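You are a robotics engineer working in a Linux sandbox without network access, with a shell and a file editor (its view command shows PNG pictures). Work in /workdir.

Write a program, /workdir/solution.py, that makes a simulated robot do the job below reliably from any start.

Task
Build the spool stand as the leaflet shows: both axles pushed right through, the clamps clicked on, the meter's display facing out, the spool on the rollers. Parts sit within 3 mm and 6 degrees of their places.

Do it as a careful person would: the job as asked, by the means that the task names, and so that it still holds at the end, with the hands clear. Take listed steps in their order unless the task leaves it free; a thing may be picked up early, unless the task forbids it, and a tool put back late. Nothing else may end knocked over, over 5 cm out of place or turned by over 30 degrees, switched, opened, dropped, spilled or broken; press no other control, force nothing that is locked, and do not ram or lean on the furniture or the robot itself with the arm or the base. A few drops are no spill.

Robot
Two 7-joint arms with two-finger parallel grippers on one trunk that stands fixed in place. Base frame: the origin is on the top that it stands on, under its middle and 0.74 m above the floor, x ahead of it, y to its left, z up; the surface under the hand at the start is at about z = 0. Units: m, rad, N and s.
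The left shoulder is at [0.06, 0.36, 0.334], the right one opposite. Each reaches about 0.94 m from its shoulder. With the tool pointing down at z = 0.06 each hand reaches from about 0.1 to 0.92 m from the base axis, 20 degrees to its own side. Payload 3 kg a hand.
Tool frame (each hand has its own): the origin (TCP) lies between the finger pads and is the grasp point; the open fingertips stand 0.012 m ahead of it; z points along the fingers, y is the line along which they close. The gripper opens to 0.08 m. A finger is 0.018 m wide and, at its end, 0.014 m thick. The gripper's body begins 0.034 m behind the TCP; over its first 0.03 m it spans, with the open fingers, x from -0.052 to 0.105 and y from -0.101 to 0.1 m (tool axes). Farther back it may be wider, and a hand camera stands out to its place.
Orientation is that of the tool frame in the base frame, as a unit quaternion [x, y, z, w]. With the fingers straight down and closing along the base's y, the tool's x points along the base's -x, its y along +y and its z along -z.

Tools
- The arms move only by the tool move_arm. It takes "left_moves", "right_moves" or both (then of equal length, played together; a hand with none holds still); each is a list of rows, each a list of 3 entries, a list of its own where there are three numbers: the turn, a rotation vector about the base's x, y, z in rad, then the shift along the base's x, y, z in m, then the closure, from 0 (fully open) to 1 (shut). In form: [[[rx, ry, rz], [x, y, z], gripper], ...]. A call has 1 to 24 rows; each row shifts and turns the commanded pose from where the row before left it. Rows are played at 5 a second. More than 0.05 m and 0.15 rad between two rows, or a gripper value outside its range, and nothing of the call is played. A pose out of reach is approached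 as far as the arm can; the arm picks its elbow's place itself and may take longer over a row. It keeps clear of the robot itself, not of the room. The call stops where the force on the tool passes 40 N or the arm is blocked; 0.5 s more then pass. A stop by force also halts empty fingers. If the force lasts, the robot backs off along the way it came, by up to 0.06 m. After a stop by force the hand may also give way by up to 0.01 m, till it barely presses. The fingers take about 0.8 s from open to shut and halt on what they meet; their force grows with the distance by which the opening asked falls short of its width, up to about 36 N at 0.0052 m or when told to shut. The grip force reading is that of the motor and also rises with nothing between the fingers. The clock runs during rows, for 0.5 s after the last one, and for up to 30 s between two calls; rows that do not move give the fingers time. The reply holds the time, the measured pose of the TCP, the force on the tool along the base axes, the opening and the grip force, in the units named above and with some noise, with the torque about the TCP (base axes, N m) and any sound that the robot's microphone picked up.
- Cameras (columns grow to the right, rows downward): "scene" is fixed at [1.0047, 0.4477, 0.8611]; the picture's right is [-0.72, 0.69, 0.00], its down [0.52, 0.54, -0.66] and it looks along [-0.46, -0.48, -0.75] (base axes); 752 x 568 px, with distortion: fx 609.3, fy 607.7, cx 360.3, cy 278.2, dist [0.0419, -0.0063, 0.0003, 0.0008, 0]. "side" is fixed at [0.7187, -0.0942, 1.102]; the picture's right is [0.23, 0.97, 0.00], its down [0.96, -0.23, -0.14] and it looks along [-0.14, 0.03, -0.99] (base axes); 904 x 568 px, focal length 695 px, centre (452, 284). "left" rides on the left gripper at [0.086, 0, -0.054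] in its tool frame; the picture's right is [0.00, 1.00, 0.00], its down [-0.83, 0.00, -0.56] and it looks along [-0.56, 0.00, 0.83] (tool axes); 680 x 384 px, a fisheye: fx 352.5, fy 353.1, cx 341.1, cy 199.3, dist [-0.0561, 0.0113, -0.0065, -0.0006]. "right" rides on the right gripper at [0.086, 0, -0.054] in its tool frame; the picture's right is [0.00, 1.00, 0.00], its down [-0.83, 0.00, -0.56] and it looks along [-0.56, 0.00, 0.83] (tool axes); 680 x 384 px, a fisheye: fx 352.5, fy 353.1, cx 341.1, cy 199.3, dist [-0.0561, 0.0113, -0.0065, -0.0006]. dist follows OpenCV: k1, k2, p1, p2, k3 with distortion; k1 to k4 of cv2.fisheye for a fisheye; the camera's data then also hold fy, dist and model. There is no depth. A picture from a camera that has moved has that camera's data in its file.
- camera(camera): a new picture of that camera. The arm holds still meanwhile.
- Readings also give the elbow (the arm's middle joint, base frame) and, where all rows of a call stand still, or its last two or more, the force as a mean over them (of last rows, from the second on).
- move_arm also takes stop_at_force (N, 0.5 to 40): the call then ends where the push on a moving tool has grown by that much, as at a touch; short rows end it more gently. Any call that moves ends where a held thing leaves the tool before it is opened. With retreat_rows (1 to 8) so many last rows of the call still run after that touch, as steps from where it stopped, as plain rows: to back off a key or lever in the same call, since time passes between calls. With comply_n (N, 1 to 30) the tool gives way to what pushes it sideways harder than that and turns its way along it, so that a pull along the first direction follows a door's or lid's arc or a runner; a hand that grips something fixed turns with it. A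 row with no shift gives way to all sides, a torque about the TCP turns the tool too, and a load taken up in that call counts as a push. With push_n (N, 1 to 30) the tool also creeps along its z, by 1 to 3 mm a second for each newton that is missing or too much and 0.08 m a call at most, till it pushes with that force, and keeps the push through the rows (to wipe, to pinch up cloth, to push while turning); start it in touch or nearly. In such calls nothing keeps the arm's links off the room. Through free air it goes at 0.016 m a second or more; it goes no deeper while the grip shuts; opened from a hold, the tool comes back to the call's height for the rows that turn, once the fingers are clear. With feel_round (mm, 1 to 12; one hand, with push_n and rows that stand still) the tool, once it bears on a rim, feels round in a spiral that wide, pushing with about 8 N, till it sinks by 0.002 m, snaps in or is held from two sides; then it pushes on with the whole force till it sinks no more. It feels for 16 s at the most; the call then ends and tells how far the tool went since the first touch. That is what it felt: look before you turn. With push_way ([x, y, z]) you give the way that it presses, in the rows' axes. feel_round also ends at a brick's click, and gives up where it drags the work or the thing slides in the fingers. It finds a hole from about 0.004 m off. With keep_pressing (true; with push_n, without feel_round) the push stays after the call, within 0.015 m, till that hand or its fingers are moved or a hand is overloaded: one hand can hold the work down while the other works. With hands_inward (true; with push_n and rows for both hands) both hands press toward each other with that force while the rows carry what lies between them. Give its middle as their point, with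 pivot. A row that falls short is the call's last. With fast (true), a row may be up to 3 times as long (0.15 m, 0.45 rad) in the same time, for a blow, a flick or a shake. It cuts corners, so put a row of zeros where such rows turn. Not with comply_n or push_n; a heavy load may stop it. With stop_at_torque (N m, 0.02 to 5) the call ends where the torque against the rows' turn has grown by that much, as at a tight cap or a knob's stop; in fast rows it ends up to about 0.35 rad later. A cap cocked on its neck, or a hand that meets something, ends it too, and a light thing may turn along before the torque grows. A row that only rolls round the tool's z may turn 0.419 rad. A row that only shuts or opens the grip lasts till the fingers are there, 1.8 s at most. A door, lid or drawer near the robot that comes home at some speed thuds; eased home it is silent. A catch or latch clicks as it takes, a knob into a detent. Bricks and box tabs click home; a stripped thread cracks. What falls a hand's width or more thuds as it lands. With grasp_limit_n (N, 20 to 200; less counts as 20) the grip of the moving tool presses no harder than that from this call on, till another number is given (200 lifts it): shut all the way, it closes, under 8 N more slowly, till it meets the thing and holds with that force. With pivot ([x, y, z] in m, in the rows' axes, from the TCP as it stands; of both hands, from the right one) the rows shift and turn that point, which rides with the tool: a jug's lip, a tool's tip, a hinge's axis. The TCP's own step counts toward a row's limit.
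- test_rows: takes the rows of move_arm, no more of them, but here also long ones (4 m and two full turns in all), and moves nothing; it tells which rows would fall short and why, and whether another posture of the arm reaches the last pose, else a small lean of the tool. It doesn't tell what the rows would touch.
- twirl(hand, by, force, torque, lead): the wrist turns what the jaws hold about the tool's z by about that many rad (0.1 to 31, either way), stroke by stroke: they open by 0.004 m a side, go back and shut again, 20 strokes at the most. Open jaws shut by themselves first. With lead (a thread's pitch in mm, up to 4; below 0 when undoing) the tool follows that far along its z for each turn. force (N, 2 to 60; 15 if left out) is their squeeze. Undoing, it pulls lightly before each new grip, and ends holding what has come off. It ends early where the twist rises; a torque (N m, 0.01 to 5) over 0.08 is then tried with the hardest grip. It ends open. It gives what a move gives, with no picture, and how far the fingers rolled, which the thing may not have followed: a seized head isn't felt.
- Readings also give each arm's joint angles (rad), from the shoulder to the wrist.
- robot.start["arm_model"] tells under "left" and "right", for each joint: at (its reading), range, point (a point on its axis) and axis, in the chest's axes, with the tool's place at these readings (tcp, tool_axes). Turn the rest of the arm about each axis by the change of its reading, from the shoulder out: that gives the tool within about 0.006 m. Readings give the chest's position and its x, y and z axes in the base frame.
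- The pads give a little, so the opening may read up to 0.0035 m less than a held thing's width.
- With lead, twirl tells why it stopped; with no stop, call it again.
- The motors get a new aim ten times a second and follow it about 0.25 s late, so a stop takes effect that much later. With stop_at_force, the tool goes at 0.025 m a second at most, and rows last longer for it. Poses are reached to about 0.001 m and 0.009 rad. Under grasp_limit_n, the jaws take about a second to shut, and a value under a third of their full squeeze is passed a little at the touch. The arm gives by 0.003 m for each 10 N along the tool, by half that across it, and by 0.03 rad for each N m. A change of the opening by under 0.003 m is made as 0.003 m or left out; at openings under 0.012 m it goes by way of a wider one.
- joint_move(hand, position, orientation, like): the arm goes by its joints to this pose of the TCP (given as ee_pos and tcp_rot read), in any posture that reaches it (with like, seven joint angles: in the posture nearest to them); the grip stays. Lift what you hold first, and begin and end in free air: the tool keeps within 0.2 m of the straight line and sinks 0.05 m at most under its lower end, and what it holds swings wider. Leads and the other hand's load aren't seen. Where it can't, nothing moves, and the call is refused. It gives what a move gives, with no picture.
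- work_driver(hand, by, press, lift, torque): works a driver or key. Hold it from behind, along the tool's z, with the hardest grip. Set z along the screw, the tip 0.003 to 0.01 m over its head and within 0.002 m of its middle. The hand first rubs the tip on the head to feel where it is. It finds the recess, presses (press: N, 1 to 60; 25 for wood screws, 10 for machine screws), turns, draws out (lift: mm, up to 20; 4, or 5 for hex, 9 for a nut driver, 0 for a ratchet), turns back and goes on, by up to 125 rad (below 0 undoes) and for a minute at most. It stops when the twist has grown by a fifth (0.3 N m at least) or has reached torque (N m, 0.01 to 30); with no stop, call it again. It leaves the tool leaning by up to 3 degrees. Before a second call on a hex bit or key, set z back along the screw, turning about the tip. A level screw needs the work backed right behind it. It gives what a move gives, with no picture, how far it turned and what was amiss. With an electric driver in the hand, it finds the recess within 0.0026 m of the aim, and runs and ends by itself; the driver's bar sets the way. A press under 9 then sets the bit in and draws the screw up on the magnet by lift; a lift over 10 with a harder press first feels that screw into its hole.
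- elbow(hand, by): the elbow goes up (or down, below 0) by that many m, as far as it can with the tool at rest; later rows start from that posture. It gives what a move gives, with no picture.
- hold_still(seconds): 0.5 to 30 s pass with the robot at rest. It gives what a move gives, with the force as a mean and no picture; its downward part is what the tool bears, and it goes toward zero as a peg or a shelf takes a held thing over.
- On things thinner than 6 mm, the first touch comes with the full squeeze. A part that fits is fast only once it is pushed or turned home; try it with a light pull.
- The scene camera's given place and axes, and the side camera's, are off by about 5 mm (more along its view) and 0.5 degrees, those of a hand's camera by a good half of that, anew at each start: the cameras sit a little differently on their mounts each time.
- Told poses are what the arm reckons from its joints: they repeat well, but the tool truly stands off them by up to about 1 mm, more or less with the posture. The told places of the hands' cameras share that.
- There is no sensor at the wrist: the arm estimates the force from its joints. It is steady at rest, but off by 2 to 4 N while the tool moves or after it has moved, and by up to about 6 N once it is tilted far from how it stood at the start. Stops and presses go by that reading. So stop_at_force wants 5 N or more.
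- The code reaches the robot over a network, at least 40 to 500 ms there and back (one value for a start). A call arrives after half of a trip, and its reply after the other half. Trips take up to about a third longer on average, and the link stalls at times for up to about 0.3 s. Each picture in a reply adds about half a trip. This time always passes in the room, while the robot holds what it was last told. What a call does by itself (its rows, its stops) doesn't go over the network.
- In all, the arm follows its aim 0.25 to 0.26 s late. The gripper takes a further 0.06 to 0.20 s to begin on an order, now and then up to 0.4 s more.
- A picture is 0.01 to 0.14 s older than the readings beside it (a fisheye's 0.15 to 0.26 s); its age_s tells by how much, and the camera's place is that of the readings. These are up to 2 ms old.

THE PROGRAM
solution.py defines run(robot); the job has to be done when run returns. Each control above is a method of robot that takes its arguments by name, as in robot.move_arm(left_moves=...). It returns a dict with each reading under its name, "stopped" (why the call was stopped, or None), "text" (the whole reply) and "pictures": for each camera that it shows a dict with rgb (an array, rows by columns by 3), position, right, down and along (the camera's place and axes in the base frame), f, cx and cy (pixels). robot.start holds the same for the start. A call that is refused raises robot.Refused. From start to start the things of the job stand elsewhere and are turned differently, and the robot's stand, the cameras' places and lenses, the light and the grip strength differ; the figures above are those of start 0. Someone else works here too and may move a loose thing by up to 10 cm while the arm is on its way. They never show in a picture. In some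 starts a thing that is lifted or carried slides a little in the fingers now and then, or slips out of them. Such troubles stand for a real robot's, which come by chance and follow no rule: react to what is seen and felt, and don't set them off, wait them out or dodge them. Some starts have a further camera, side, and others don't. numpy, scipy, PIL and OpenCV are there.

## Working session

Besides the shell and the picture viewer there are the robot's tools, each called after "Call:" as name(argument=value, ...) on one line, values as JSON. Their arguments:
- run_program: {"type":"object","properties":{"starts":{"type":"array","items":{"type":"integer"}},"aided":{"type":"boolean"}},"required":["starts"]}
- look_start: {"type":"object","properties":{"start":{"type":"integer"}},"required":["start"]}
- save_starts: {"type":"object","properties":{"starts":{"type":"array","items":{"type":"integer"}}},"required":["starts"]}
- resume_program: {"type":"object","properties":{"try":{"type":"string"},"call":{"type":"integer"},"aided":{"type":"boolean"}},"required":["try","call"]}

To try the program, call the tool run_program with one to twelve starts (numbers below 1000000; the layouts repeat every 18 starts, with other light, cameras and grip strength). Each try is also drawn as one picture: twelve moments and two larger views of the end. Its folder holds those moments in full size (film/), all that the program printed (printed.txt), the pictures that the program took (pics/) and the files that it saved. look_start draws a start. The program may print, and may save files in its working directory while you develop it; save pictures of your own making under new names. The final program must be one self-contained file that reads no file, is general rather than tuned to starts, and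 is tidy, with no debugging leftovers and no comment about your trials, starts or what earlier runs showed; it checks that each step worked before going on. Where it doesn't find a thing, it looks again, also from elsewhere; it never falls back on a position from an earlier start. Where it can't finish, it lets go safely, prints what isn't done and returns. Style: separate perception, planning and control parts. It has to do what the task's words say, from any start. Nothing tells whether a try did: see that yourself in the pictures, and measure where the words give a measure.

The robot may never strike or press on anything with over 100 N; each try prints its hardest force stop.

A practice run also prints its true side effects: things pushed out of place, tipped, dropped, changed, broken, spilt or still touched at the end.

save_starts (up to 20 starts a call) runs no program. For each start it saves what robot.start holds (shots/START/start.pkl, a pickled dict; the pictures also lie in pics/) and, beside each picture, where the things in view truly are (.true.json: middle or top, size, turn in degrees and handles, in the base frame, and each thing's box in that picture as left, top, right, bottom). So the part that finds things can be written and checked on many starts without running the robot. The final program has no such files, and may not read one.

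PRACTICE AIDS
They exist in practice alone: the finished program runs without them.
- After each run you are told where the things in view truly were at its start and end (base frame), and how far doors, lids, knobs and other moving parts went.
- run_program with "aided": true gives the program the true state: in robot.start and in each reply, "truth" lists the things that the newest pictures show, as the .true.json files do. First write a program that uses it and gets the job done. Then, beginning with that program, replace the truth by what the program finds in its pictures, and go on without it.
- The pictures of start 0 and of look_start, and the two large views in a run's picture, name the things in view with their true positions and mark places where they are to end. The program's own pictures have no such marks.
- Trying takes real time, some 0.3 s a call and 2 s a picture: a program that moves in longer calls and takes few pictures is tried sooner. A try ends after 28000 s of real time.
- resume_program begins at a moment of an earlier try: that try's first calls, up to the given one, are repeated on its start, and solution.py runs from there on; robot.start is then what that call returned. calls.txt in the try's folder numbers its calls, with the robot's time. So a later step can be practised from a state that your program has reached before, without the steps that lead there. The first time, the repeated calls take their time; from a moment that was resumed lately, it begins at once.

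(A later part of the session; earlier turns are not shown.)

```bash
cd /workdir && cat src/40_search* src/20_kit*
```

```text
# ---------------------------------------------------------------------------------------------
# Perception: finding things by their colours
# ---------------------------------------------------------------------------------------------

# Classes of pixels: the mean and the spread of their tints, counted from the board's own tint.
PIXEL_CLASSES = {
    "board": ((0, 0, -0.15), (0.05, 0.05, 0.4)), "wood": ((-0.08, -0.05, 0.5), (0.07, 0.07, 0.3)),
    "brown": ((0.13, -0.14, -0.7), (0.06, 0.07, 0.4)), "shade": ((0.05, -0.03, -1.6), (0.15, 0.13, 0.4)),
    "grey": ((-0.19, 0.19, 0.3), (0.06, 0.06, 0.4)), "dark": ((-0.16, 0.17, -0.9), (0.06, 0.06, 0.45)),
    "blue": ((-0.6, 0.73, -0.5), (0.17, 0.15, 0.7)), "purple": ((0.35, 0.95, -0.6), (0.2, 0.2, 0.7)),
    "red": ((0.6, 0.16, -0.6), (0.28, 0.1, 0.7)), "orange": ((0.33, -0.3, -0.3), (0.14, 0.2, 0.5)),
    "green": ((-1.2, -0.6, -0.1), (0.35, 0.2, 0.6)), "yellow": ((-0.03, -0.85, 0.2), (0.08, 0.25, 0.6)),
    "display": ((-0.26, 0, 0), (0.05, 0.06, 0.35)),
}
# How much a class of pixels speaks for a part's colour; any class that isn't named speaks against it.
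LIKENESS = {
    "grey": {"grey": 1, "dark": 0.5},
    "steel": {"grey": 1, "dark": 1, "shade": 0.3, "red": 0.3, "brown": 0, "orange": 0, "board": -0.3},
    "dark": {"dark": 1, "shade": 1, "grey": 0.8, "brown": 0.2, "red": -0.3, "board": -0.5},
    "red": {"red": 1.5, "shade": 0.3, "brown": 0.3, "orange": 0.3, "dark": 0, "grey": -0.3, "board": -0.3},
    "orange": {"orange": 1, "brown": 0.5, "red": 0.3, "shade": 0, "board": -0.3, "wood": -0.5},
    "blue": {"blue": 1}, "purple": {"purple": 1}, "green": {"green": 1}, "yellow": {"yellow": 1},
    "display": {"display": 1.5, "wood": 0.3, "grey": 0, "board": 0.3, "dark": 0, "brown": 0, "shade": 0},
    "board": {"board": 1, "brown": 1, "shade": 1}, "anything": dict.fromkeys(PIXEL_CLASSES, 1),
}
VOTES = {colour: np.float32([likeness.get(name, -1) for name in PIXEL_CLASSES])
         for colour, likeness in LIKENESS.items()}


def tints(picture):
    """For each pixel the logarithms of red over green, of blue over green, and of green."""
    red, green, blue = np.moveaxis(np.log(cv2.GaussianBlur(picture.rgb, None, 0.6) + 4), -1, 0)
    return np.stack([red - green, blue - green, green], -1)


def is_brown(tint):
    return (tint[..., 0] > 0.08) & (tint[..., 0] - tint[..., 1] > 0.25)


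def flat_grid(xs, ys, z):
    return np.stack(np.broadcast_arrays(*np.meshgrid(xs, ys), z), -1)


def covers(shape, pose, points):
    """Whether points lie clearly over or under a level slab."""
    points = carry(invert(pose), points)
    return ((points > shape.low + 3 * MM) & (points < shape.high - 3 * MM))[..., :2].all(-1)


def find_board(pictures):
    """The board's pose, as the outline with the darker brown inside and the brighter wood outside."""
    centre, span = np.array([0.45, 0, 0]), np.arange(-200, 201) * 4 * MM
    grid = flat_grid(span, span, 0.0)
    contrast = 0
    for picture in pictures:
        tint = sample(tints(picture), picture.project(centre + grid + BOARD.middle), 0)
        brown, light = np.float32(is_brown(tint)), tint[..., 2]
        around = cv2.GaussianBlur(brown * light, None, 4) / (cv2.GaussianBlur(brown, None, 4) + 1e-3)
        contrast = contrast + brown * np.clip(light - around, -0.12, 0.12)
    matches = []
    for yaw in np.arange(-90, 90, 2) * DEG:
        outside = (np.abs(grid[80:-80, 80:-80] @ turn(yaw * Z)) - BOARD.high)[..., :2].max(-1)
        outline = np.float32(np.sign(outside) * (np.abs(outside) < 12 * MM))
        _, score, _, (column, row) = cv2.minMaxLoc(cv2.matchTemplate(contrast, outline, cv2.TM_CCORR))
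        matches.append((score, make_pose(centre + grid[row + 120, column + 120], turn(yaw * Z))))
    return fit_edges(Body(BOARD, highest(matches)), pictures, [], (6, 6, 0.1, 0.01, 0.01, 1))[0]


def mottled(tint, classes):
    """The patches in which warm tints change from bead to bead, as they do on the cartridge."""
    warm = np.float32([name in ("board", "wood", "brown", "orange") for name in PIXEL_CLASSES])[classes]
    share, mean, square = (cv2.GaussianBlur(warm * (tint[..., 0] - tint[..., 1]) ** k, None, 2.5) for k in range(3))
    patches = np.uint8(warm * (square * share - mean ** 2) > (0.075 * share) ** 2)
    patches = cv2.morphologyEx(patches, cv2.MORPH_CLOSE, np.ones((3, 3)))
    return cv2.morphologyEx(patches, cv2.MORPH_OPEN, np.ones((7, 7))) > 0


def classify(picture, board):
    """The class of each pixel; the board that the picture shows tells its exposure and colour cast."""
    tint = tints(picture)
    points = carry(board, flat_grid(np.linspace(-0.15, 0.15, 30), np.linspace(-0.43, 0.43, 86), BOARD_TOP))
    pixels = picture.project(points.reshape(-1, 3))
    seen = sample(tint, pixels[None], 0)[0]
    seen = seen[is_brown(seen)]
    tint -= np.median(seen, axis=0) if len(seen) > 30 else np.float32([0.2, -0.24, 4.7])
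    costs = [(((tint - np.float32(mean)) / np.float32(spread)) ** 2).sum(-1) + np.float32(2 * np.log(spread).sum())
             for mean, spread in PIXEL_CLASSES.values()]
    classes = np.argmin(costs, axis=0).astype(np.uint8)
    classes[mottled(tint, classes)] = list(PIXEL_CLASSES).index("orange")
    return classes


class Evidence:
    """What a picture says for and against each colour; if `novel`, only beyond what known bodies account for."""

    def __init__(self, picture, known, novel):
        self.picture, self.known = picture, known
        self.explained = np.zeros(picture.classes.shape, bool)
        outlines = {}
        for body in (*picture.screens, *known) if novel else ():
            for colour, wire in zip(body.shape.colours, body.shape.wires):
                pixels = picture.project(carry(body.pose, wire))
                pixels = pixels[pixels[:, 0] > -999].round().astype(np.int32)
                if len(pixels) > 2:
                    mask = outlines.setdefault(colour, np.zeros(picture.classes.shape, np.uint8))
                    cv2.fillConvexPoly(mask, cv2.convexHull(pixels), 1)
        for colour, mask in outlines.items():
            self.explained |= (cv2.dilate(mask, np.ones((5, 5))) > 0) & (VOTES[colour][picture.classes] >= 0)
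        self.maps = {}

    def votes(self, colour, pixels):
        if colour not in self.maps:
            votes = VOTES[colour][self.picture.classes]
            self.maps[colour] = np.where(self.explained, np.minimum(votes, 0), votes)
        return sample(self.maps[colour], pixels, 0)

    def support(self, body, shifts=np.zeros((1, 3)), rays=20):
        """For each of a body's colours: its votes at some shifts, summed over its area, and that area."""
        picture = self.picture
        towards = body.middle - picture.eye
        axes = turn(swing(Z, unit(towards)))
        flat = (body.corners - picture.eye) @ axes
        flat = flat[:, :2] / np.maximum(flat[:, 2:], 10 * MM)
        low, high = flat.min(0), flat.max(0)
        pitch = np.sqrt(np.prod(high - low)) / rays
        ways = flat_grid(*(np.arange(a + pitch / 2, b, pitch) for a, b in zip(low, high)), 1.0).reshape(-1, 3) @ axes.T
        entries = body.entries(picture.eye, picture.eye + ways)
        hit = np.isfinite(entries.min(0))
        points = picture.eye + ways[hit] * entries.min(0)[hit, None]
        shown = picture.shows(points, self.known)
        colours = np.array(body.shape.colours)[entries.argmin(0)[hit][shown]]
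        pixels = picture.project(points[shown] + shifts[:, None])
        rows = [np.r_[self.votes(colour, pixels[:, colours == colour]).sum(1), (colours == colour).sum()]
                if colour in colours else np.zeros(len(shifts) + 1) for colour in dict.fromkeys(body.shape.colours)]
        return np.array(rows) * pitch ** 2 * np.linalg.norm(towards)


def agreement(body, views):
    """How well the pictures agree with a body's colours, the worst of them counting most; from -1 to about 1."""
    votes, areas = sum(view.support(body) for view in views).T
    overall = votes.sum() / (areas.sum() + 1e-9)
    return (overall + min([overall, *(votes / (areas + 1e-9))[areas > 0.12 * areas.sum()]])) / 2


def standing_out(body, views):
    """How well the pictures agree with a body's colours, less what speaks for these all round it as well."""
    shifts = 1.2 * body.shape.radius * np.array([rotation[0] for rotation in turns(Z, 8)])
    support = sum(view.support(body, shifts, 10).sum(0) for view in views)
    return agreement(body, views) - max(0.0, np.median(support[:-1]) / (support[-1] + 1e-9))


def likely_places(kind, views, board, most):
    """Places on the bench where the pictures show a patch like a kind's mark, the likeliest first."""
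    mark, pitch = kind.mark, 3 * MM
    grid = flat_grid(*(np.arange(low - 0.12, high + 0.12, pitch) for low, high in zip(BENCH.low[:2], BENCH.high)),
                     BOARD_TOP + mark.middle[2] - kind.shape.low[2])
    grid = carry(board, grid)
    total, weight = 0, 0.3
    for view in views:
        pixels = view.picture.project(grid)
        sharpness = view.picture.inside(pixels, 5) * 0.3 / np.linalg.norm(grid - view.picture.eye, axis=-1)
        votes = np.max([view.votes(colour, pixels) for colour in mark.by_colour], axis=0)
        total, weight = total + sharpness * np.maximum(2 * votes - 1, 0), weight + sharpness
    too_big = np.ones((2 * int(mark.radius / pitch) + 3,) * 2)
    likeness = cv2.GaussianBlur(total / weight, None, 0.25 * mark.radius / pitch)
    likeness = cv2.morphologyEx(likeness, cv2.MORPH_TOPHAT, too_big) * covers(BENCH, board, grid)
    places = []
    while len(places) < most and likeness.max() > 0.06:
        places.append(grid[np.unravel_index(likeness.argmax(), likeness.shape)])
        likeness[np.linalg.norm(grid - places[-1], axis=-1) < 0.6 * mark.radius + 8 * MM] = 0
    return places


def resting_poses(kind, place, ground, ups):
    """The ways in which a part can lie on level ground with its mark over a place and one of some sides up."""
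    slenderness = 2 * kind.shape.radius / (kind.shape.high - kind.shape.low).min()
    rotations = np.zeros((1, 3, 3))
    for up, yaw in itertools.product(ups, turns(Z, 12 + 2 * int(1.5 * slenderness))):
        rotation = yaw @ turn(swing(unit(up), Z))
        if np.abs(rotation @ kind.alike - rotations[:, None]).max((2, 3)).min() > 0.1:
            rotations = np.vstack([rotations, [rotation]])
            body = Body(kind.shape, make_pose(place - rotation @ kind.mark.middle, rotation))
            yield moved(body.pose, (ground - body.corners[:, 2].min()) * Z)


def best_shift(shape, pose, views, shifts):
    support = sum(view.support(Body(shape, pose), shifts)[:, :-1].sum(0) for view in views)
    return support.max(), moved(pose, shifts[support.argmax()])


def match_at(kind, place, ground, views):
    """The poses near a place that fit the colours in the pictures best."""
    steps = np.linspace(-1, 1, 9)
    reach = 8 * MM + 0.25 * kind.mark.radius
    shifts = flat_grid(steps, steps, 0.0).reshape(-1, 3) * reach
    matches = [best_shift(kind.shape, pose, views, shifts) for pose in resting_poses(kind, place, ground, kind.rests)]
    for _, pose in sorted(matches, key=lambda match: -match[0])[:3]:
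        for step in (7 * DEG, 3 * DEG):
            middle = carry(pose, kind.shape.middle)
            pose = highest(best_shift(kind.shape, moved(pose, rotation=k * step * Z, about=middle), views, shifts / 4)
                           for k in (-1, 0, 1))
        yield pose


# ---------------------------------------------------------------------------------------------
# The kit, the bench and the hand
# ---------------------------------------------------------------------------------------------

@dataclass
class Grip:
    """Where a part may be pinched: a spot (mm), the closing axis, the width there, how far the TCP may stay
    behind the spot, how little the grip is liked, and the room that the open jaws leave on each side."""
    spot: tuple
    axis: np.ndarray
    width: float
    backs: tuple
    cost: float = 0.0
    room: float = 9.0


@dataclass(eq=False)
class Kind:
    """A kind of part, whose frame is parallel to the base's when it is seated.

    It can lie with any of `rests` up, looks and fits the same under the rotations `alike`, and is
    looked for by the colours in `tells`, or else by the first of its colours.
    """
    name: str
    shape: Shape
    rests: list
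    alike: list
    grips: list = ()
    tells: tuple = ()

    @cached_property
    def mark(self):
        """The piece of it that it is looked for by."""
        return Shape(**{colour: self.shape.by_colour[colour] for colour in self.tells or self.shape.colours[:1]})


def turns(axis, count):
    return [turn(axis * 2 * np.pi * k / count) for k in range(count)]


def both_ends(rotations):
    return [rotation @ flip for rotation in rotations for flip in turns(Z, 2)]


def cheek_solids():
    solids = [box(-60, 60, -6, 6, 0, 20), box(-12.7, 12.7, -6, 6, 20, 23)]
    for s in SIGNS:
        solids += [box(s * 12.7, s * 28.4, -6, 6, 20, 37), box(s * 51.6, s * 60, -6, 6, 20, 37),
                   box(s * 28.4, s * 51.6, -4.4, 4.4, 20, 23)]
        for side in SIGNS:
            solids += [box(s * x0, s * x1, side * 4.4, side * 6, 20, top)
                       for x0, x1, top in ((28.4, 34.5, 37), (34.5, 45.5, 28), (45.5, 51.6, 37))]
    return solids


def base_solids():
    solids = [box(-98, 98, -58, 58, 0, 8), *tray(0, 0, 15.3, 19.3, 2, 8, 17.5),
              *tray(83, 0, 8.15, 25, 2.2, 8, 18.5), *tray(-85, 0, 7.05, 7.05, 2.2, 8, 26.6)]
    for side in SIGNS:
        solids += tray(0, side * 36, 61.2, 7.2, 2, 8, 22.8)
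        for x in (-40, 40):
            solids += [box(x + x0, x + x1, side * 11, side * 17, 8, top)
                       for x0, x1, top in ((-15.7, -12.65, 47), (-12.65, 12.65, 31.4), (12.65, 15.7, 47))]
    return solids


BASE = Kind("base", Shape(3.0, grey=base_solids()), [Z], [np.eye(3)])
CARTRIDGE = Kind(
    "cartridge", Shape(orange=[box(-13.9, 13.9, -17.9, 17.9, 0, 25)], grey=[box(-14, 14, -18, 18, 25, 28)]),
    [Z, X, Y, -Z], turns(Z, 2),
    [Grip((0, 0, 20), Y, 36, (7, 3)), Grip((0, 0, 14), Y, 36, (0, 6), 2), Grip((0, 0, 14), X, 28, (0, 6), 2),
     Grip((0, 0, 14), Z, 28, (0, 6), 2)], ("orange", "grey"))
CHEEK = Kind(
    "cheek", Shape(blue=cheek_solids()), [Z, Y, -Z], turns(Z, 2),
    [*(Grip((x, 0, 29), Y, 12, (8,)) for x in (-40, 40)), *(Grip((x, 0, 12), Y, 12, (0, 8), 3) for x in (-40, 0, 40)),
     *(Grip((x, 0, 18.5), Z, 37, (0, 7.5), 2) for x in (-21, 21))])
BEARING = Kind(
    "bearing", Shape(1.2, steel=[cylinder(1, 11, -3.5, 3.5), cylinder(1, 5.8, -3.7, 3.7)],
                     red=[cylinder(1, 8.8, -3.6, 3.6)]),
    [Z, Y], both_ends(turns(Y, 24)),
    [Grip((0, 0, 0), Y, 7, (13,)), *(Grip((0, 0, 0), r @ X, 22, (4, 9.5), 3) for r in turns(Y, 12)[:6])])
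ROLLER = Kind(
    "roller", Shape(dark=[cylinder(1, 12, -26, 26), *(cylinder(1, 16, s * 26, s * 29) for s in SIGNS)]),
    [Z, Y], both_ends(turns(Y, 24)),
    [Grip((0, 0, 0), r @ X, 24, (4,)) for r in turns(Y, 24)[:12]] + [Grip((0, 0, 0), Y, 58, (0, 8), 3)])
AXLE = Kind(
    "axle", Shape(steel=[cylinder(1, 4.0, -46, 42), cylinder(1, 2.8, -51, -46)],
                  red=[cylinder(1, 9, 42.6, 57.4), cylinder(1, 8.4, 42, 58)]),
    [Z, Z + 0.056 * Y], turns(Y, 24),
    [Grip((0, 53.5, 0), r @ X, 18, (3, 5)) for r in turns(Y, 24)[:12]] + [Grip((0, 10, 0), X, 7.6, (3, 7), 3)],
    ("red",))
CLAMP = Kind(
    "clamp", Shape(yellow=[box(-60, 60, -6, 6, 20, 28), box(-27, 27, -6, 6, 12, 20), box(-12, 12, -6, 6, 0, 12),
                           *(box(s * 54, s * 60, -6, 6, 12, 20) for s in SIGNS)]),
    [Z, Y, -Z], turns(Z, 2),
    [Grip((0, 0, 22), Y, 12, (4,)), *(Grip((x, 0, 22), Y, 12, (4,), 3) for x in (-20, 20)),
     Grip((0, 0, 14), Z, 28, (0, 7.5), 2), *(Grip((x, 0, 24), Z, 8, (0, 7.5), 2) for x in (-40, 40))])
GUIDE = Kind(
    "guide", Shape(green=[box(-6, 6, -6, 6, 0, 68), cylinder(0, 12, -6, 6, (0, 0, 68))]),
    [Z, X, Y + 0.088 * Z], turns(Z, 2),
    [Grip((0, 0, 68), X, 12, (3,)), Grip((0, 0, 68), Y, 24, (3, 7.5), 1),
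     *(Grip((0, 0, z), axis, 12, (0, 7.5), 2) for z in (20, 44) for axis in (X, Y))])
METER = Kind(
    "meter", Shape(dark=[box(-7, 7, -24, 24, 0, 32)], display=[box(6, 7.1, -20.3, 20.3, 12, 31.8)]),
    [Z, X, -X, -Z, Y], [np.eye(3)],
    [Grip((0, 0, 22), X, 14, (4,)), Grip((0, 0, 22), Y, 48, (4,), 1), Grip((0, 0, 10), Y, 48, (0, 6.5), 3),
     *(Grip((0, y, 16), Z, 32, (0, 6.5), 1) for y in (-10, 0, 10)),
     *(Grip((0, y, 22), X, 14, (4,), 1) for y in (-14, 14))])
SPOOL = Kind(
    "spool", Shape(3.0, purple=[cylinder(1, 62, -19.5, 19.5)], grey=[cylinder(1, 70, s * 19.5, s * 22) for s in SIGNS]),
    [Z, Y], both_ends(turns(Y, 24)), [Grip((0, 0, 0), Y, 44, (50,), room=13)])
KINDS = (SPOOL, BASE, CHEEK, CLAMP, GUIDE, AXLE, CARTRIDGE, ROLLER, METER, BEARING)


@dataclass(eq=False)
class Step:
    """A step of the leaflet: a part's place in the base's frame (mm) and how it goes in.

    It goes in along `way` at `pace` mm a row, and is guided over the last `depth` mm. It is let go `drop` mm
    short of its place, or up to `slack` mm earlier if it meets a force of `touch` N; one that has to bear on a stop
    is pushed up to `beyond` mm further, and one that `clicks` is pressed home. `follows` marks the axes along which
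    the place moves with the cheeks, which have play in their slots.
    """
    kind: Kind
    place: tuple
    depth: float
    drop: float = 0.5
    follows: tuple = (0, 0, 0)
    way: tuple = (0, 0, -1)
    clicks: bool = False
    pace: float = 2.0
    touch: float = 8.0
    slack: float = 2.0
    beyond: float = 0.0

    @property
    def rise(self):
        """How far over its place the part is held to be seen together with the stand."""
        return (min(self.depth, 28) + 12) * MM


STEPS = [
    Step(CARTRIDGE, (0, 0, 10), 7.5),
    *(Step(CHEEK, (0, y, 10), 12.8) for y in (36, -36)),
    *(Step(BEARING, (x, y, 44), 14, 3.5, (1, 1, 0), slack=4) for y in (36, -36) for x in (-40, 40)),
    *(Step(ROLLER, (x, 0, 43.4), 28, 2, (0, 1, 0)) for x in (-40, 40)),
    *(Step(AXLE, (x, 0, 43.6), 93, 0.3, (1, 1, 0), (0, -1, 0), pace=1.5, touch=5, beyond=2) for x in (-40, 40)),
    *(Step(CLAMP, (0, y, 35.6), 11.5, 2.5, (1, 1, 0), clicks=True) for y in (36, -36)),
    Step(GUIDE, (-85, 0, 10), 16.6),
    Step(METER, (83, 0, 10), 8.5),
    Step(SPOOL, (0, 0, 115), 10),
]

# The leaflet lies on a wedge and leans back by 30 degrees; it is found by the figure at its lower right.
SHEET = Shape(10.0, anything=[box(-3, 0, -210, 210, 0, 297)])
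LEAFLET = Shape(10.0, anything=[box(-back, 0, -211, 211, low, 297) for back, low in ((25, 0), (65, 25), (128, 55))])
FIGURE = Kind("leaflet", Shape(purple=[box(-1, 0, 90, 163, 32, 56)], grey=[box(-1, 0, 50, 203, 0, 7)],
                               yellow=[box(-1, 0, 90, 163, z, z + 8) for z in (19, 61)]),
              [X + 1.732 * Z], [np.eye(3)])

# The kit board, its label, the wall at the end of the bench and the bench's top, in the board's frame.
BOARD = Shape(8.0, anything=[box(-160, 160, -440, 440, 0, 8)])
BOARD_TOP = 8 * MM
LABEL = Shape(10.0, steel=[box(128, 156, -425, -295, 7, 8)])
WALL = Shape(40.0, anything=[box(-700, 90, -760, -605, 0, 1000)])
BENCH = Shape(100.0, anything=[box(-300, 204, -595, 590, -30, 0)])


def forks(ys, inner, seat, top):
    """Forks that a rod lies in."""
    return [box(x0, x1, y - 2.5, y + 2.5, 8, z) for y in ys
            for x0, x1, z in ((-inner - 3, -inner, top), (-inner, inner, seat), (inner, inner + 3, top))]


# The board's cradles: the kind that they hold, their shape, and the places (mm) of the parts in them.
CRADLES = [(kind, Shape(board=solids), make_pose(np.array(place) * MM)) for kind, solids, places in (
    (CHEEK, tray(0, 0, 61.5, 7.2, 2, 8, 18), [(70, y, 8) for y in (-395, -333)]),
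    (CLAMP, tray(0, 0, 13, 7.2, 2, 8, 18), [(-85, y, 8) for y in (-395, -333)]),
    (BEARING, tray(0, 0, 12, 4.3, 2, 8, 18), [(x, y, 19) for x in (40, 110) for y in (-255, -195)]),
    (ROLLER, forks((-14, 14), 12.6, 14, 25), [(x, -225, 26) for x in (-120, -50)]),
    (AXLE, forks((-28, 30), 4.5, 17, 23.5), [(x, 228, 21) for x in (55, 115)]),
    (GUIDE, tray(0, 0, 7, 7, 2, 8, 22), [(-60, -125, 8)]),
    (SPOOL, tray(0, 0, 32, 24, 3, 8, 21), [(-70, 330, 80)])) for place in places]

# The robot's post and the feet of its arms, in the base frame.
TRUNK = Shape(20.0, anything=[cylinder(2, 50, 0, 900), *(cylinder(2, 95, 0, 400, (50, s * 360, 0)) for s in SIGNS)])

# The tool's frame: fingers down, the hand camera's place, and the way in which it sees best.
DOWN = np.diag([-1.0, 1.0, -1.0])
CAMERA = np.array([86, 0, -54]) * MM
SIGHT = turn(-27 * DEG * Y) @ Z
WIDEST = 80
PADS = Shape(1.0, dark=[box(-8.5, 8.7, s * 40, s * 49.3, -5.5, 9.5) for s in SIGNS])
BETWEEN_PADS = Shape(anything=[box(-10, 10, -42, 42, -8, 11)])
HAND_BODY = Shape(4.0, anything=[
    box(-24, 24, -101, 101, -44, -34), box(-33, 33, -103, 103, -100, -44), box(-55, -30, -22, 22, -92, -40),
    box(68, 111, -24, 24, -94, -43), box(30, 75, -18, 18, -104, -60), cylinder(2, 52, -230, -100)])


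@lru_cache(maxsize=None)
def fingers_shape(opening):
    """The fingers in the tool's frame, with the jaws so many mm apart."""
    return Shape(4.0, anything=[box(-half, half, s * opening / 2, s * (opening / 2 + out), z0, z1) for s in SIGNS
                                for half, out, z0, z1 in ((9, 14.2, -6, 12), (9.5, 20, -15, -6), (10.5, 26.5, -36, -15))])


@lru_cache(maxsize=None)
def hand_shape(opening):
    return Shape(4.0, anything=fingers_shape(opening).by_colour["anything"] + HAND_BODY.by_colour["anything"])
```

```bash
cd /workdir && cat src/10_geometry* src/30_camera* src/60_kin*
```

```text
"""Builds the spool stand from the kit on the bench, in the order of its leaflet.

Parts: geometry, the kit's description, perception, planning, control and the job itself.
Poses are 4 x 4 matrices and lengths are in metres, but shapes are written in millimetres.
"""
import contextlib
import itertools
from dataclasses import dataclass
from functools import cached_property, lru_cache

import cv2
import numpy as np
from scipy.ndimage import gaussian_filter1d
from scipy.spatial.transform import Rotation

MM = 1e-3
DEG = np.pi / 180
X, Y, Z = np.eye(3)
SIGNS = (-1, 1)


class Trouble(Exception):
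    """A step did not work."""


class NoPlan(Trouble):
    """No way to do a thing was found, and nothing has moved."""


# ---------------------------------------------------------------------------------------------
# Geometry
# ---------------------------------------------------------------------------------------------

def highest(scored):
    """The thing with the highest score among (score, thing) pairs."""
    return max(scored, key=lambda pair: pair[0])[1]


def unit(vector):
    return vector / (np.linalg.norm(vector) + 1e-12)


def turn(vector):
    """The rotation matrix of a rotation vector."""
    return Rotation.from_rotvec(vector).as_matrix()


def turn_between(start, end):
    """The rotation vector, in outer axes, that takes the axes of one pose to those of another."""
    return Rotation.from_matrix(end[:3, :3] @ start[:3, :3].T).as_rotvec()


def swing(start, end):
    """The shortest rotation vector that takes one unit vector to another."""
    axis = np.cross(start, end)
    size = np.arctan2(np.linalg.norm(axis), start @ end)
    return unit(axis if size < 3.14 else np.cross(start, np.roll(start, 1))) * size


def make_pose(position=(0, 0, 0), rotation=None):
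    pose = np.eye(4)
    pose[:3, 3] = position
    if rotation is not None:
        pose[:3, :3] = rotation
    return pose


def invert(pose):
    return make_pose(-pose[:3, :3].T @ pose[:3, 3], pose[:3, :3].T)


def carry(pose, points):
    """Points given in a pose's frame, in the outer frame."""
    return np.asarray(points) @ pose[:3, :3].T + pose[:3, 3]


def moved(pose, shift=(0, 0, 0), rotation=(0, 0, 0), about=None):
    """A pose turned about a point (its origin by default) and shifted, all in outer axes."""
    about = pose[:3, 3] if about is None else about
    matrix = turn(rotation)
    return make_pose(about + matrix @ (pose[:3, 3] - about) + shift, matrix @ pose[:3, :3])


def distance(first, second):
    return float(np.linalg.norm(first[:3, 3] - second[:3, 3]))


def angle(first, second):
    return float(np.linalg.norm(turn_between(first, second)))


def box(x0, x1, y0, y1, z0, z1):
    """A solid, as (axis, centre, half size); a box has no axis."""
    low, high = np.array([x0, y0, z0]) * MM, np.array([x1, y1, z1]) * MM
    return -1, (low + high) / 2, np.abs(high - low) / 2


def cylinder(axis, radius, start, end, centre=(0, 0, 0)):
    centre, half = np.array(centre, float), np.full(3, float(radius))
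    centre[axis], half[axis] = (start + end) / 2, abs(end - start) / 2
    return axis, centre * MM, half * MM


def tray(x, y, half_x, half_y, wall, z0, z1):
    """Four walls round an opening."""
    return ([box(x - half_x - wall, x + half_x + wall, y + s * half_y, y + s * (half_y + wall), z0, z1)
             for s in SIGNS]
            + [box(x + s * half_x, x + s * (half_x + wall), y - half_y, y + half_y, z0, z1) for s in SIGNS])


class Shape:
    """A union of boxes and cylinders, given by colour, whose edges are sampled every `step` mm."""

    def __init__(self, step=2.0, **by_colour):
        solids = [solid for group in by_colour.values() for solid in group]
        self.by_colour = by_colour
        self.colours = [colour for colour, group in by_colour.items() for _ in group]
        self.axes, self.centres, self.halves = (np.array(column) for column in zip(*solids))
        self.step = step * MM
        self.cylinders = [(j, axis, [k for k in range(3) if k != axis])
                          for j, axis in enumerate(self.axes) if axis >= 0]
        self.corners = [self._corners(*solid) for solid in solids]
        self.wires = [self._wire(*solid) for solid in solids]
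        self.low, self.high = (self.centres - self.halves).min(0), (self.centres + self.halves).max(0)
        self.middle, self.radius = (self.low + self.high) / 2, np.linalg.norm(self.high - self.low) / 2

    @staticmethod
    def _corners(axis, centre, half):
        if axis < 0:
            return centre + half * np.array(list(itertools.product(SIGNS, repeat=3)))
        ring = [(end, np.cos(t), np.sin(t)) for end in SIGNS for t in np.arange(24) * np.pi / 12]
        return centre + half * np.roll(ring, axis, axis=1)

    def _wire(self, axis, centre, half):
        """Points all along one solid's edges, and round its side if it is a cylinder."""
        spans = [np.linspace(-1, 1, int(2 * h / self.step) + 2) for h in half]
        if axis < 0:
            unit = [np.roll([(t, a, b) for t in spans[k] for a in SIGNS for b in SIGNS], k, axis=1) for k in range(3)]
            return centre + half * np.vstack(unit)
        ring = [(along, np.cos(t), np.sin(t)) for along in spans[axis] for t in np.arange(24) * np.pi / 12]
        return centre + half * np.roll(ring, axis, axis=1)

    def _along(self, half):
        count = max(1, int((2 * half - 1.5 * MM) / self.step))
        return ((np.arange(count) + 0.5) / count * 2 - 1) * max(0, 1 - 0.75 * MM / half)

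    @cached_property
    def creases(self):
        """Points and tangents of the edges of the union."""
        rows = []
        for axis, centre, half in zip(self.axes, self.centres, self.halves):
            if axis >= 0:
                count = int(9 * half[axis - 1] / self.step)
                for end, t in itertools.product(SIGNS, np.arange(count) * 2 * np.pi / count):
                    rows.append((centre + half * np.roll((end, np.cos(t), np.sin(t)), axis),
                                 np.roll((0, -np.sin(t), np.cos(t)), axis), np.roll(X, axis)))
                continue
            for k in np.flatnonzero(half > 1.4 * MM):
                for t, a, b in itertools.product(self._along(half[k]), SIGNS, SIGNS):
                    rows.append((centre + half * np.roll((t, a, b), k), np.roll(X, k), np.roll(Y, k)))
        points, tangents, sides = np.array(rows).transpose(1, 0, 2)
        filled = sum(self.distance(points + 0.05 * MM * (a * sides + b * np.cross(tangents, sides))) < 0
                     for a in SIGNS for b in SIGNS)
        return points[filled % 2 == 1], tangents[filled % 2 == 1]

    def edges(self, eye):
        """Points and tangents of the creases and of the cylinders' limbs that are in sight of a point."""
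        points, tangents = ([part] for part in self.creases)
        for j, axis, _ in self.cylinders:
            _, u, v = np.roll(eye - self.centres[j], -axis)
            spread = np.arccos(min(1.0, self.halves[j, axis - 1] / np.hypot(u, v)))
            limbs = [(along, np.cos(t), np.sin(t)) for along in self._along(self.halves[j, axis])
                     for t in np.arctan2(v, u) + spread * np.array(SIGNS)]
            points.append(self.centres[j] + self.halves[j] * np.roll(limbs, axis, axis=1))
            tangents.append(np.tile(np.roll(X, axis), (len(limbs), 1)))
        points, tangents = np.vstack(points), np.vstack(tangents)
        seen = self.entries(eye, points, -0.15 * MM).min(0) >= 1
        return points[seen], tangents[seen]

    def distance(self, points):
        """Signed distance of points from the surface."""
        offsets = points.T[:, None] - self.centres.T[..., None]
        excess = np.abs(offsets) - self.halves.T[..., None]
        for j, _, (u, v) in self.cylinders:
            excess[u, j], excess[v, j] = np.hypot(offsets[u, j], offsets[v, j]) - self.halves[j, u], -1
        return (np.sqrt((np.maximum(excess, 0) ** 2).sum(0)) + np.minimum(excess.max(0), 0)).min(0)

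    def entries(self, eye, points, margin):
        """At what share of the way from the eye to each point each solid, grown by a margin, is entered."""
        halves = np.maximum(self.halves + margin, 1e-5).T[..., None]
        origin = (eye - self.centres).T[..., None] / halves
        ray = np.ascontiguousarray((points - eye).T + 1e-12)[:, None] / halves
        middle, half = -origin / ray, np.abs(1 / ray)
        enter, leave = (middle - half).max(0), (middle + half).min(0)
        for j, _, across in self.cylinders:
            start, way = origin[across, j, 0], ray[across, j]
            a, b = (way ** 2).sum(0), start @ way
            root = np.sqrt(np.maximum(b * b - a * (start @ start - 1), 0))
            enter[j], leave[j] = np.maximum(enter[j], (-b - root) / a), np.minimum(leave[j], (-b + root) / a)
        return np.where((enter < leave) & (leave > 0), enter, np.inf)


@dataclass(eq=False)
class Body:
    """A shape at a pose."""
    shape: Shape
    pose: np.ndarray

    @property
    def middle(self):
        return carry(self.pose, self.shape.middle)

    @property
    def corners(self):
        return carry(self.pose, np.vstack(self.shape.corners))

    @property
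    def wire(self):
        return carry(self.pose, np.vstack(self.shape.wires))

    def entries(self, eye, points, margin=0.0):
        inverse = invert(self.pose)
        return self.shape.entries(carry(inverse, eye), carry(inverse, points), margin)

    def hides(self, eye, points):
        """Which of some points the body hides from an eye."""
        towards, rays = self.middle - eye, points - eye
        shares = np.clip(rays @ towards / (rays ** 2).sum(1), 0, 1)
        hidden = np.linalg.norm(shares[:, None] * rays - towards, axis=1) < self.shape.radius
        if hidden.any():
            hidden[hidden] = self.entries(eye, points[hidden], 0.5 * MM).min(0) < 1
        return hidden

    def overlaps(self, other):
        """Whether the middle of one of the body's solids lies inside another body."""
        return other.gap_to_points(carry(self.pose, self.shape.centres), MM) < 0

    def gap_to_points(self, points, limit):
        """The least distance to any of the points, or the limit if that is less."""
        points = carry(invert(self.pose), points)
        near = points[((points > self.shape.low - limit) & (points < self.shape.high + limit)).all(1)]
        return min(limit, self.shape.distance(near).min()) if len(near) else limit

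    def gap(self, others, limit):
        """The least distance to any of the other bodies, or the limit if that is less."""
        wire = self.wire
        for other in others:
            if np.linalg.norm(other.middle - self.middle) < other.shape.radius + self.shape.radius + limit:
                limit = other.gap_to_points(wire, limit)
                limit = self.gap_to_points(other.wire, limit)
        return limit


# ---------------------------------------------------------------------------------------------
# Perception: pictures and edge fitting
# ---------------------------------------------------------------------------------------------

class Picture:
    """A picture with its camera's pose and lens, and the bodies that ride in front of that camera."""

    def __init__(self, data, mount=np.eye(4), screens=()):
        self.rgb = np.asarray(data["rgb"], np.float32)
        axes = Rotation.from_matrix(np.column_stack([data["right"], data["down"], data["along"]])).as_matrix()
        self.pose = make_pose(data["position"], axes) @ mount
        self.size = np.array(self.rgb.shape[1::-1])
        self.focal = np.array([data["f"], data.get("fy", data["f"])])
        self.centre = np.array([data["cx"], data["cy"]])
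        self.fisheye = data.get("model") == "fisheye"
        self.dist = np.array(data.get("dist", np.zeros(5)), float)
        self.screens = list(screens)
        self.classes = None

    @property
    def eye(self):
        return self.pose[:3, 3]

    def project(self, points):
        """The pixels of points; those outside the lens's field come out far off the picture."""
        x, y, z = np.moveaxis((points - self.eye) @ self.pose[:3, :3], -1, 0)
        off_axis = np.arctan2(np.hypot(x, y), z)
        if self.fisheye:
            scale = off_axis * np.polyval([*self.dist[::-1], 1], off_axis ** 2) / (np.hypot(x, y) + 1e-12)
            u, v = x * scale, y * scale
        else:
            k1, k2, p1, p2, k3 = self.dist
            x, y = x / np.maximum(z, 1e-6), y / np.maximum(z, 1e-6)
            square = x * x + y * y
            scale = np.polyval([k3, k2, k1, 1], square)
            u = x * scale + 2 * p1 * x * y + p2 * (square + 2 * x * x)
            v = y * scale + 2 * p2 * x * y + p1 * (square + 2 * y * y)
        pixels = np.stack([u, v], -1) * self.focal + self.centre
        return np.where(off_axis[..., None] < (1.06 if self.fisheye else 0.85), pixels, -1000.0)

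    def inside(self, pixels, border):
        return ((pixels > border) & (pixels < self.size - 1 - border)).all(-1)

    def shows(self, points, others):
        """Which points are in the picture with nothing in front of them."""
        shown = self.inside(self.project(points), 5)
        for body in (*self.screens, *others):
            shown[shown] = ~body.hides(self.eye, points[shown])
        return shown


def sample(image, pixels, outside=None):
    """An image's values at a grid of pixels; off the image, those of its border or the value given."""
    pixels = pixels.astype(np.float32)
    mode = cv2.BORDER_REPLICATE if outside is None else cv2.BORDER_CONSTANT
    return cv2.remap(image, pixels[..., 0], pixels[..., 1], cv2.INTER_LINEAR, borderMode=mode,
                     borderValue=(outside or 0,) * 4)


def find_steps(picture, pixels, normals, reach):
    """The offsets and weights of the clearest steps in colour along a line through each pixel."""
    pitch = 1 / 3
    offsets = np.arange(-reach - 2, reach + 2, pitch)
    lines = pixels[:, None] + offsets[:, None] * normals[:, None]
    tangents = normals[:, None, ::-1] * (1, -1)
    colours = sum(sample(picture.rgb, lines + side * tangents) for side in (-2, -1, 0, 1, 2)) / 5
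    slope = np.linalg.norm(gaussian_filter1d(colours, 0.7 / pitch, axis=1, order=1), axis=2) / pitch
    before, here, after = slope[:, :-2], slope[:, 1:-1], slope[:, 2:]
    contrast = np.maximum(here - 2.5, 0) / (colours[:, 1:-1].mean(2) + 40)
    weights = np.where((here >= before) & (here > after), contrast / (contrast + 0.06), 0)
    places = offsets[1:-1] + pitch * np.clip((before - after) / (2 * (before - 2 * here + after) - 1e-9), -1, 1)
    best = np.argsort(-weights, axis=1)[:, :3 + int(reach / 4)]
    return np.take_along_axis(places, best, 1).T, np.take_along_axis(weights, best, 1).T


def visible_edges(picture, body, others, frame, most):
    """Pixels on a body's edges, their normals, and how they move along these as the body moves in a frame."""
    points, tangents = body.shape.edges(carry(invert(body.pose), picture.eye))
    points, tangents = carry(body.pose, points), tangents @ body.pose[:3, :3].T
    along = (picture.project(points + 0.1 * MM * tangents) - picture.project(points)) / 0.1
    length = np.linalg.norm(along, axis=1)
    chosen = np.flatnonzero(picture.shows(points, others) & (length > 0.3) & (length < 50))
    chosen = chosen[np.linspace(0, len(chosen) - 1, min(most, len(chosen))).astype(int)]
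    points, normals = points[chosen], along[chosen, ::-1] * (1, -1) / length[chosen, None]
    pixels = picture.project(points)
    slopes = np.column_stack([((picture.project(points + 1e-6 * axis) - pixels) * normals).sum(1) / 1e-6
                              for axis in frame[:3, :3].T])
    return pixels, normals, np.hstack([slopes, np.cross(carry(invert(frame), points), slopes)])


def fit_edges(body, pictures, others, spread, frame=None):
    """Lays a body's edges on those in the pictures; gives its pose and the share of its edges found.

    `spread` tells how far (mm along, then degrees about the axes of `frame`) the body may be from its
    pose. The search starts from many poses within that, and then narrows in on the best of them.
    """
    frame = make_pose(body.middle) if frame is None else frame
    spread = np.array(spread) * np.repeat([MM, DEG], 3)
    random = np.random.default_rng(0)
    change, found = np.zeros(6), 0.0

    def changed():
        return frame @ make_pose(change[:3], turn(change[3:])) @ invert(frame) @ body.pose

    for starts, share, most in ((120, 1.0, 160), (30, 0.25, 300), (1, 0.0, 700), (1, 0.0, 700)):
        views = [visible_edges(picture, Body(body.shape, changed()), others, frame, most) for picture in pictures]
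        slopes = np.vstack([view[2] for view in views]) * spread
        if len(slopes) < 12:
            return changed(), 0.0
        scatter = share * np.sqrt((slopes ** 2).sum(1).mean())
        steps = [find_steps(picture, *view[:2], np.clip(3 * scatter, 4, 48))
                 for picture, view in zip(pictures, views) if len(view[0])]
        places, weights = (np.hstack(column).astype(np.float32, "C") for column in zip(*steps))
        tries = random.normal(0, 1.2 * share, (starts, 6))
        tries[0] = 0
        trust = min(0.6, 150 / len(slopes))
        for width in np.geomspace(np.clip(scatter / 2.5, 1, 6), 1.2 if starts > 1 else 0.7, 7):
            misses = places - (tries @ slopes.T).astype(np.float32)[:, None]
            pulls = weights * np.exp(-0.5 * (misses / np.float32(width)) ** 2)
            total = pulls.sum(1)
            weighted = (trust / width * total / (total + 0.3))[..., None] * slopes
            pull = np.einsum("kmi,km->ki", weighted, (pulls * misses).sum(1) / (total + 1e-9))
            pull -= tries + change / spread
            tries += np.linalg.solve(weighted.transpose(0, 2, 1) @ slopes + np.eye(6), pull[..., None])[..., 0]
        best = np.argmax(pulls.max(1).mean(1) - 0.004 * ((tries + change / spread) ** 2).sum(1))
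        change += tries[best] * spread
        found = ((np.abs(misses[best]) < 1.2) & (weights > 0.25)).any(0).mean()
    return changed(), found


# ---------------------------------------------------------------------------------------------
# Planning: the arm's postures
# ---------------------------------------------------------------------------------------------

class Chain:
    """An arm's kinematics, for many postures at once."""
    ELBOW_SWINGS = (0.0, -0.45, 0.45, -0.9, 0.9)

    def __init__(self, model, chest):
        self.rest = np.array(model["at"])
        self.low, self.high = np.array(model["range"]).T
        self.points, self.axes = carry(chest, model["point"]), np.array(model["axis"]) @ chest[:3, :3].T
        self.tool = chest @ make_pose(model["tcp"], Rotation.from_matrix(model["tool_axes"]).as_matrix().T)

    def forward(self, postures):
        """The joints' points and axes, and the tool's poses."""
        poses, points, axes = np.tile(np.eye(4), (len(postures), 1, 1)), [], []
        for point, axis, change in zip(self.points, self.axes, (postures - self.rest).T):
            points.append(poses[:, :3, :3] @ point + poses[:, :3, 3])
            axes.append(poses[:, :3, :3] @ axis)
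            link = np.tile(np.eye(4), (len(postures), 1, 1))
            link[:, :3, :3] = turn(np.outer(change, unit(axis)))
            link[:, :3, 3] = point - link[:, :3, :3] @ point
            poses = poses @ link
        return np.stack(points, 1), np.stack(axes, 1), poses @ self.tool

    def solve(self, goals, third):
        """Postures that reach poses with the third joint held, and whether they do."""
        postures = np.tile([0, 0.3, 0, 2.0, 0, 1.0, 0], (len(goals), 1))
        postures[:, 2] = third
        wanted, have = (poses[:, :3, 3] - self.points[0] for poses in (goals, self.forward(postures)[2]))
        postures[:, 0] = np.arctan2(np.cross(have, wanted) @ self.axes[0], (have * wanted)[:, :2].sum(1))
        free = [0, 1, 3, 4, 5]
        for _ in range(16):
            points, axes, poses = self.forward(postures)
            tip, along = poses[:, None, :3, 3], poses[:, None, :3, 2]
            miss = np.hstack([goals[:, :3, 3] - tip[:, 0], 0.3 * (goals[:, :3, 2] - along[:, 0])])
            slopes = np.dstack([np.cross(axes, tip - points), 0.3 * np.cross(axes, along)])[:, free]
            step = np.linalg.solve(slopes @ slopes.transpose(0, 2, 1) + 1e-3 * np.eye(5), slopes @ miss[..., None])
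            postures[:, free] += step[..., 0] / np.maximum(1, 2 * np.abs(step).max(1))
            postures = np.clip(postures, self.low, self.high)
        have, wanted = poses[:, :3, 0], goals[:, :3, 0]
        roll = np.arctan2((np.cross(have, wanted) * axes[:, 6]).sum(1), (have * wanted).sum(1))
        middle = (self.low[6] + self.high[6]) / 2
        postures[:, 6] = middle + (roll - middle + np.pi) % (2 * np.pi) - np.pi
        return postures, np.linalg.norm(miss, axis=1) < 2 * MM

    def postures(self, goals, obstacles):
        """The easiest posture for each pose, and its strain; that is infinite where there is none."""
        count = len(self.ELBOW_SWINGS)
        postures, reached = self.solve(np.repeat(goals, count, 0), np.tile(self.ELBOW_SWINGS, len(goals)))
        room = np.minimum(postures - self.low, self.high - postures)
        strain = (2 * np.exp(-room / 0.15).sum(1) + 4 * np.exp(-room[:, 6] / 0.3) + postures[:, 2] ** 2
                  + 0.15 * postures[:, 4] ** 2 + 3 * np.exp(-(postures[:, 3] - 0.5) / 0.2))
        points, _, tools = self.forward(postures)
        strain += 12 * np.maximum(-tools[:, 1, 3] * np.sign(self.points[0, 1]) - 0.15, 0)
        links = np.stack([points[:, 3] + share * (points[:, 4] - points[:, 3]) for share in (0, 0.35, 0.7, 1)]
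                         + [points[:, 6]], 1).reshape(-1, 3)
        tall = [body for body in obstacles if body.corners[:, 2].max() > 0.04]
        gaps = np.min([links[:, 2], *(body.shape.distance(carry(invert(body.pose), links)) for body in tall)], 0)
        gaps = gaps.reshape(len(postures), -1).min(1)
        strain += 3 * np.exp(-(gaps - 0.08) / 0.025)
        strain = np.where(reached & (room.min(1) > 0.08) & (gaps > 0.08), strain, np.inf).reshape(-1, count)
        return postures.reshape(-1, count, 7)[np.arange(len(goals)), strain.argmin(1)], strain.min(1)
```

```bash
cd /workdir && cat dev/notes.py dev/hooks.py && export OMP_NUM_THREADS=1 && python dev/notes.py 025_start1 meter | cut -c1-220 | head -70; cat runs/025_start1/printed.txt | tail -20
```

```text
"""notes.py RUN [kinds/whats filter] [-p idx,idx] : prints notes with errors against the truth; draws pictures"""
import sys; sys.path.insert(0,'/workdir/dev')
from load import *
def fmt(x):
    if isinstance(x,(float,np.floating)): return '%.2f'%x
    if isinstance(x,np.ndarray): return str(np.round(six(x),1)) if x.shape==(4,4) else str(np.round(x,2))
    if isinstance(x,(tuple,list)): return '('+' '.join(fmt(y) for y in x)+')'
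    return str(x)[:60]
def truth_err(log,i,kind,pose):
    if kind is None or pose is None or kind not in KIND: return None
    while i>0 and log[i][0]!='camera': i-=1
    m=carry(pose,KIND[kind].shape.middle); T=[t for t in (log[i][2].get('truth') or []) if kind_of(t)==kind]
    if not T: return None
    t=min(T,key=lambda t:np.linalg.norm(np.array(t['centre'])-m)); return (m-t['centre'])*1000
def picture_at(log,notes,i):
    while log[i][0]!='camera': i-=1
    side=log[i][1]['camera']; ms=[n[3] for n in notes if n[1]=='mount' and n[5]==side and n[0]<=max(i,25)]
    return Picture(unpack(log[i][2])['pictures'][side],ms[-1] if ms else np.eye(4))
if __name__=='__main__':
    log,notes=runlog(sys.argv[1]); a=sys.argv[2:]
    if a and a[0]=='-p':
        ims=[]; labs=[]
        for i in map(int,a[1].split(',')):
            ns=[n for n in notes if n[0]==i and n[2] in KIND and n[1] not in('misfit',)]
            last={}
            for n in ns: last[(n[1],n[2],len(last) if n[1]=='cheek' else 0)]=Body(KIND[n[2]].shape,n[3])
            ims.append(overlay(picture_at(log,notes,i),list(last.values()) if len(a)<3 else [])); labs.append(i)
        sheet(ims,2,labels=labs)
    else:
        lo,hi=0,1e9
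        if a and ':' in a[0]: lo,hi=map(int,a.pop(0).split(':'))
        for i,what,kind,pose,x,y in notes:
            if lo<=i<=hi and (what not in('go','mount','cheek','load','state') and not a or what in a or kind in a and what not in('cheek',)):
                e=truth_err(log,i,kind,pose) if what not in('push','click','misfit') else None
                print(i,what,kind or '', (str(np.round(six(pose),1)) if what in('stand','mount') else ''),fmt(x),fmt(y),'' if e is None else 'err '+str(np.round(e,1)))


# ---- development hooks (not part of the final program)
import pickle as _pk, traceback as _tb, time as _tm
_LOG = []; _NOTES = []
def _pack(r):
    r = dict(r)
    r["pictures"] = {k: dict(v, rgb=cv2.imencode(".png", np.asarray(v["rgb"]), [cv2.IMWRITE_PNG_COMPRESSION, 1])[1]) for k, v in (r.get("pictures") or {}).items()}
    return r
class _Rec:
    def __init__(s, robot):
        s._r = robot; s.start = robot.start; s.Refused = robot.Refused; _LOG.append(("start", {}, _pack(robot.start)))
    def __getattr__(s, n):
        def f(**k):
            r = getattr(s._r, n)(**k); _LOG.append((n, k, _pack(r))); return r
        return f
def NOTE(what, part, pose, a, b):
    _NOTES.append((len(_LOG) - 1, what, part and part.kind.name, None if pose is None else pose.copy(), a, b))
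_run = run
def run(robot):
    t = _tm.process_time()
    try: _run(_Rec(robot))
    except Exception: print(_tb.format_exc()[-900:])
    finally:
        _pk.dump((_LOG, _NOTES), open("log.pkl", "wb"))
        print("calls", len(_LOG) - 1, "pics", sum(c[0] == "camera" for c in _LOG), "cpu %.0f" % (_tm.process_time() - t))
_work_on = Job.advance
def _state(job):
    s = job.scene
    return dict(board=s.board, leaflet=[b.pose for b in s.leaflet], busy=job.arms.index(job.busy),
                parts=[(p.kind.name, p.pose.copy(), p.step and STEPS.index(p.step), p.held, p.display_seen) for p in s.parts],
                arms=[({k: v for k, v in a.reply.items() if k.startswith(a.side)}, a.aim, a.opening, a.mount, a.load and s.parts.index(a.load),
                       a.load and (a.grasp.pose, next(i for i, g in enumerate(a.load.kind.grips) if g is a.grasp.grip))) for a in job.arms])
def _w(job, step):
    try: _work_on(job, step)
    finally: _NOTES.append((len(_LOG) - 1, "state", None, None, STEPS.index(step), _state(job)))
Job.advance = _w
390 confirm meter  0.76 (0.25 False) err [ 1.5 -2.  -0.2]
390 display meter  0.09 (-0.06 0.00 0.09 0.00) err [ 1.5 -2.  -0.2]
392 confirm meter  0.76 (0.27 False) err [ 1.9 -2.  -0.4]
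392 display meter  0.06 (-0.04 0.00 0.06 0.00) err [ 1.9 -2.  -0.4]
395 confirm meter  0.98 (0.27 False) err [-2.4  0.8  0.2]
395 display meter  1.37 (0.00 -0.26 0.00 1.37) err [-2.4  0.8  0.2]
395 misfit meter  0 (-11.46 452.19 29.10) 
398 confirm meter  0.75 (0.32 False) err [-1.7 -0.6  0.8]
406 load meter  0.40 1.00 err [ 1.  -0.3  2. ]
406 load meter  0.59 0.99 err [ 0.6 -0.3  1. ]
406 load meter  0.44 1.00 err [ 8.   1.  -8.4]
406 load meter  0.66 1.00 err [ 3.3  0.4 -2.5]
406 load meter  0.66 1.00 err [ 4.4  0.8 -3.9]
406 held meter  3 [578.3 -11.3  40.   -0.   -0.4  -0.3] err [ 3.3  0.4 -2.5]
406 load meter  0.69 1.00 err [ 3.3  0.4 -2.6]
406 load meter  0.69 1.00 err [ 3.3  0.4 -2.5]
406 load meter  0.54 1.00 err [ 2.9  0.5 -2. ]
406 load meter  0.70 1.00 err [ 0.5 -0.5  1. ]
406 load meter  0.69 1.00 err [-0.  -0.4  1.7]
406 held meter  0 [584.6 -11.6  37.6  -0.2  -4.8  -0.2] err [ 3.3  0.4 -2.6]
413 push meter  1.93 (None [ 1.8 -0.2  1.5] [-1.   0.3 -2.4 -0.1 -0.2 -0.1]) 
414 load meter  0.36 1.00 err [ 2.2 -0.2 -2.5]
414 load meter  0.49 1.00 err [ 1.9 -0.1 -1.7]
414 load meter  0.56 1.00 err [-1.5 -0.5  2. ]
414 load meter  0.25 1.00 err [-0.5 -0.9 -2. ]
414 load meter  0.46 1.00 err [ 0.3 -0.5  2.8]
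414 held meter  2 [584.9 -10.4  20.5   0.1  -0.2  -0. ] err [-1.5 -0.5  2. ]
414 load meter  0.56 1.00 err [-1.6 -0.6  2. ]
414 load meter  0.58 1.00 err [-1.6 -0.6  1.9]
414 load meter  0.55 1.00 err [-1.5 -0.6  1.9]
414 load meter  0.33 1.00 err [-0.5 -1.   3.3]
414 load meter  0.44 1.00 err [-2.2 -0.6  7. ]
414 held meter  0 [580.4 -10.5  25.    0.1  -0.2   0.2] err [-1.6 -0.6  2. ]
414 misfit meter  0 (6.80 2.52 0.36) 
418 load meter  0.71 1.00 err [ 4.2  1.2 -3.6]
418 load meter  0.83 1.00 err [ 3.3  1.  -2.3]
418 load meter  0.56 1.00 err [ -1.4   0.8 -14.2]
418 load meter  0.86 1.00 err [0.1 0.  2.5]
418 load meter  0.85 1.00 err [0.  0.  2.6]
418 held meter  1 [579.7  -8.4  40.2  -0.   -0.2  -0.1] err [ 3.3  1.  -2.3]
425 push meter  1.98 (None [ 1.2 -0.5  2.6] [-0.8  0.4 -2.4 -0.2 -0.4 -0. ]) 
426 load meter  0.43 1.00 err [ 2.7  1.  -2. ]
426 load meter  0.43 1.00 err [ 2.6  1.  -1.9]
426 load meter  0.26 1.00 err [-1.2  0.7  1. ]
426 load meter  0.50 1.00 err [-0.9  0.7  0.5]
426 load meter  0.55 1.00 err [0.2 0.7 2.9]
426 held meter  0 [584.7 -10.1  20.8   0.2  -0.4  -0.3] err [ 2.7  1.  -2. ]
426 misfit meter  0 (3.24 1.72 0.45) 
429 seated meter  0.97 0.98 err [-0.1 -0.  -0.8]
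429 misfit meter  0 (-0.51 0.65 0.61) 
meter: the meter did not go in
calls 458 pics 94 cpu 85
```

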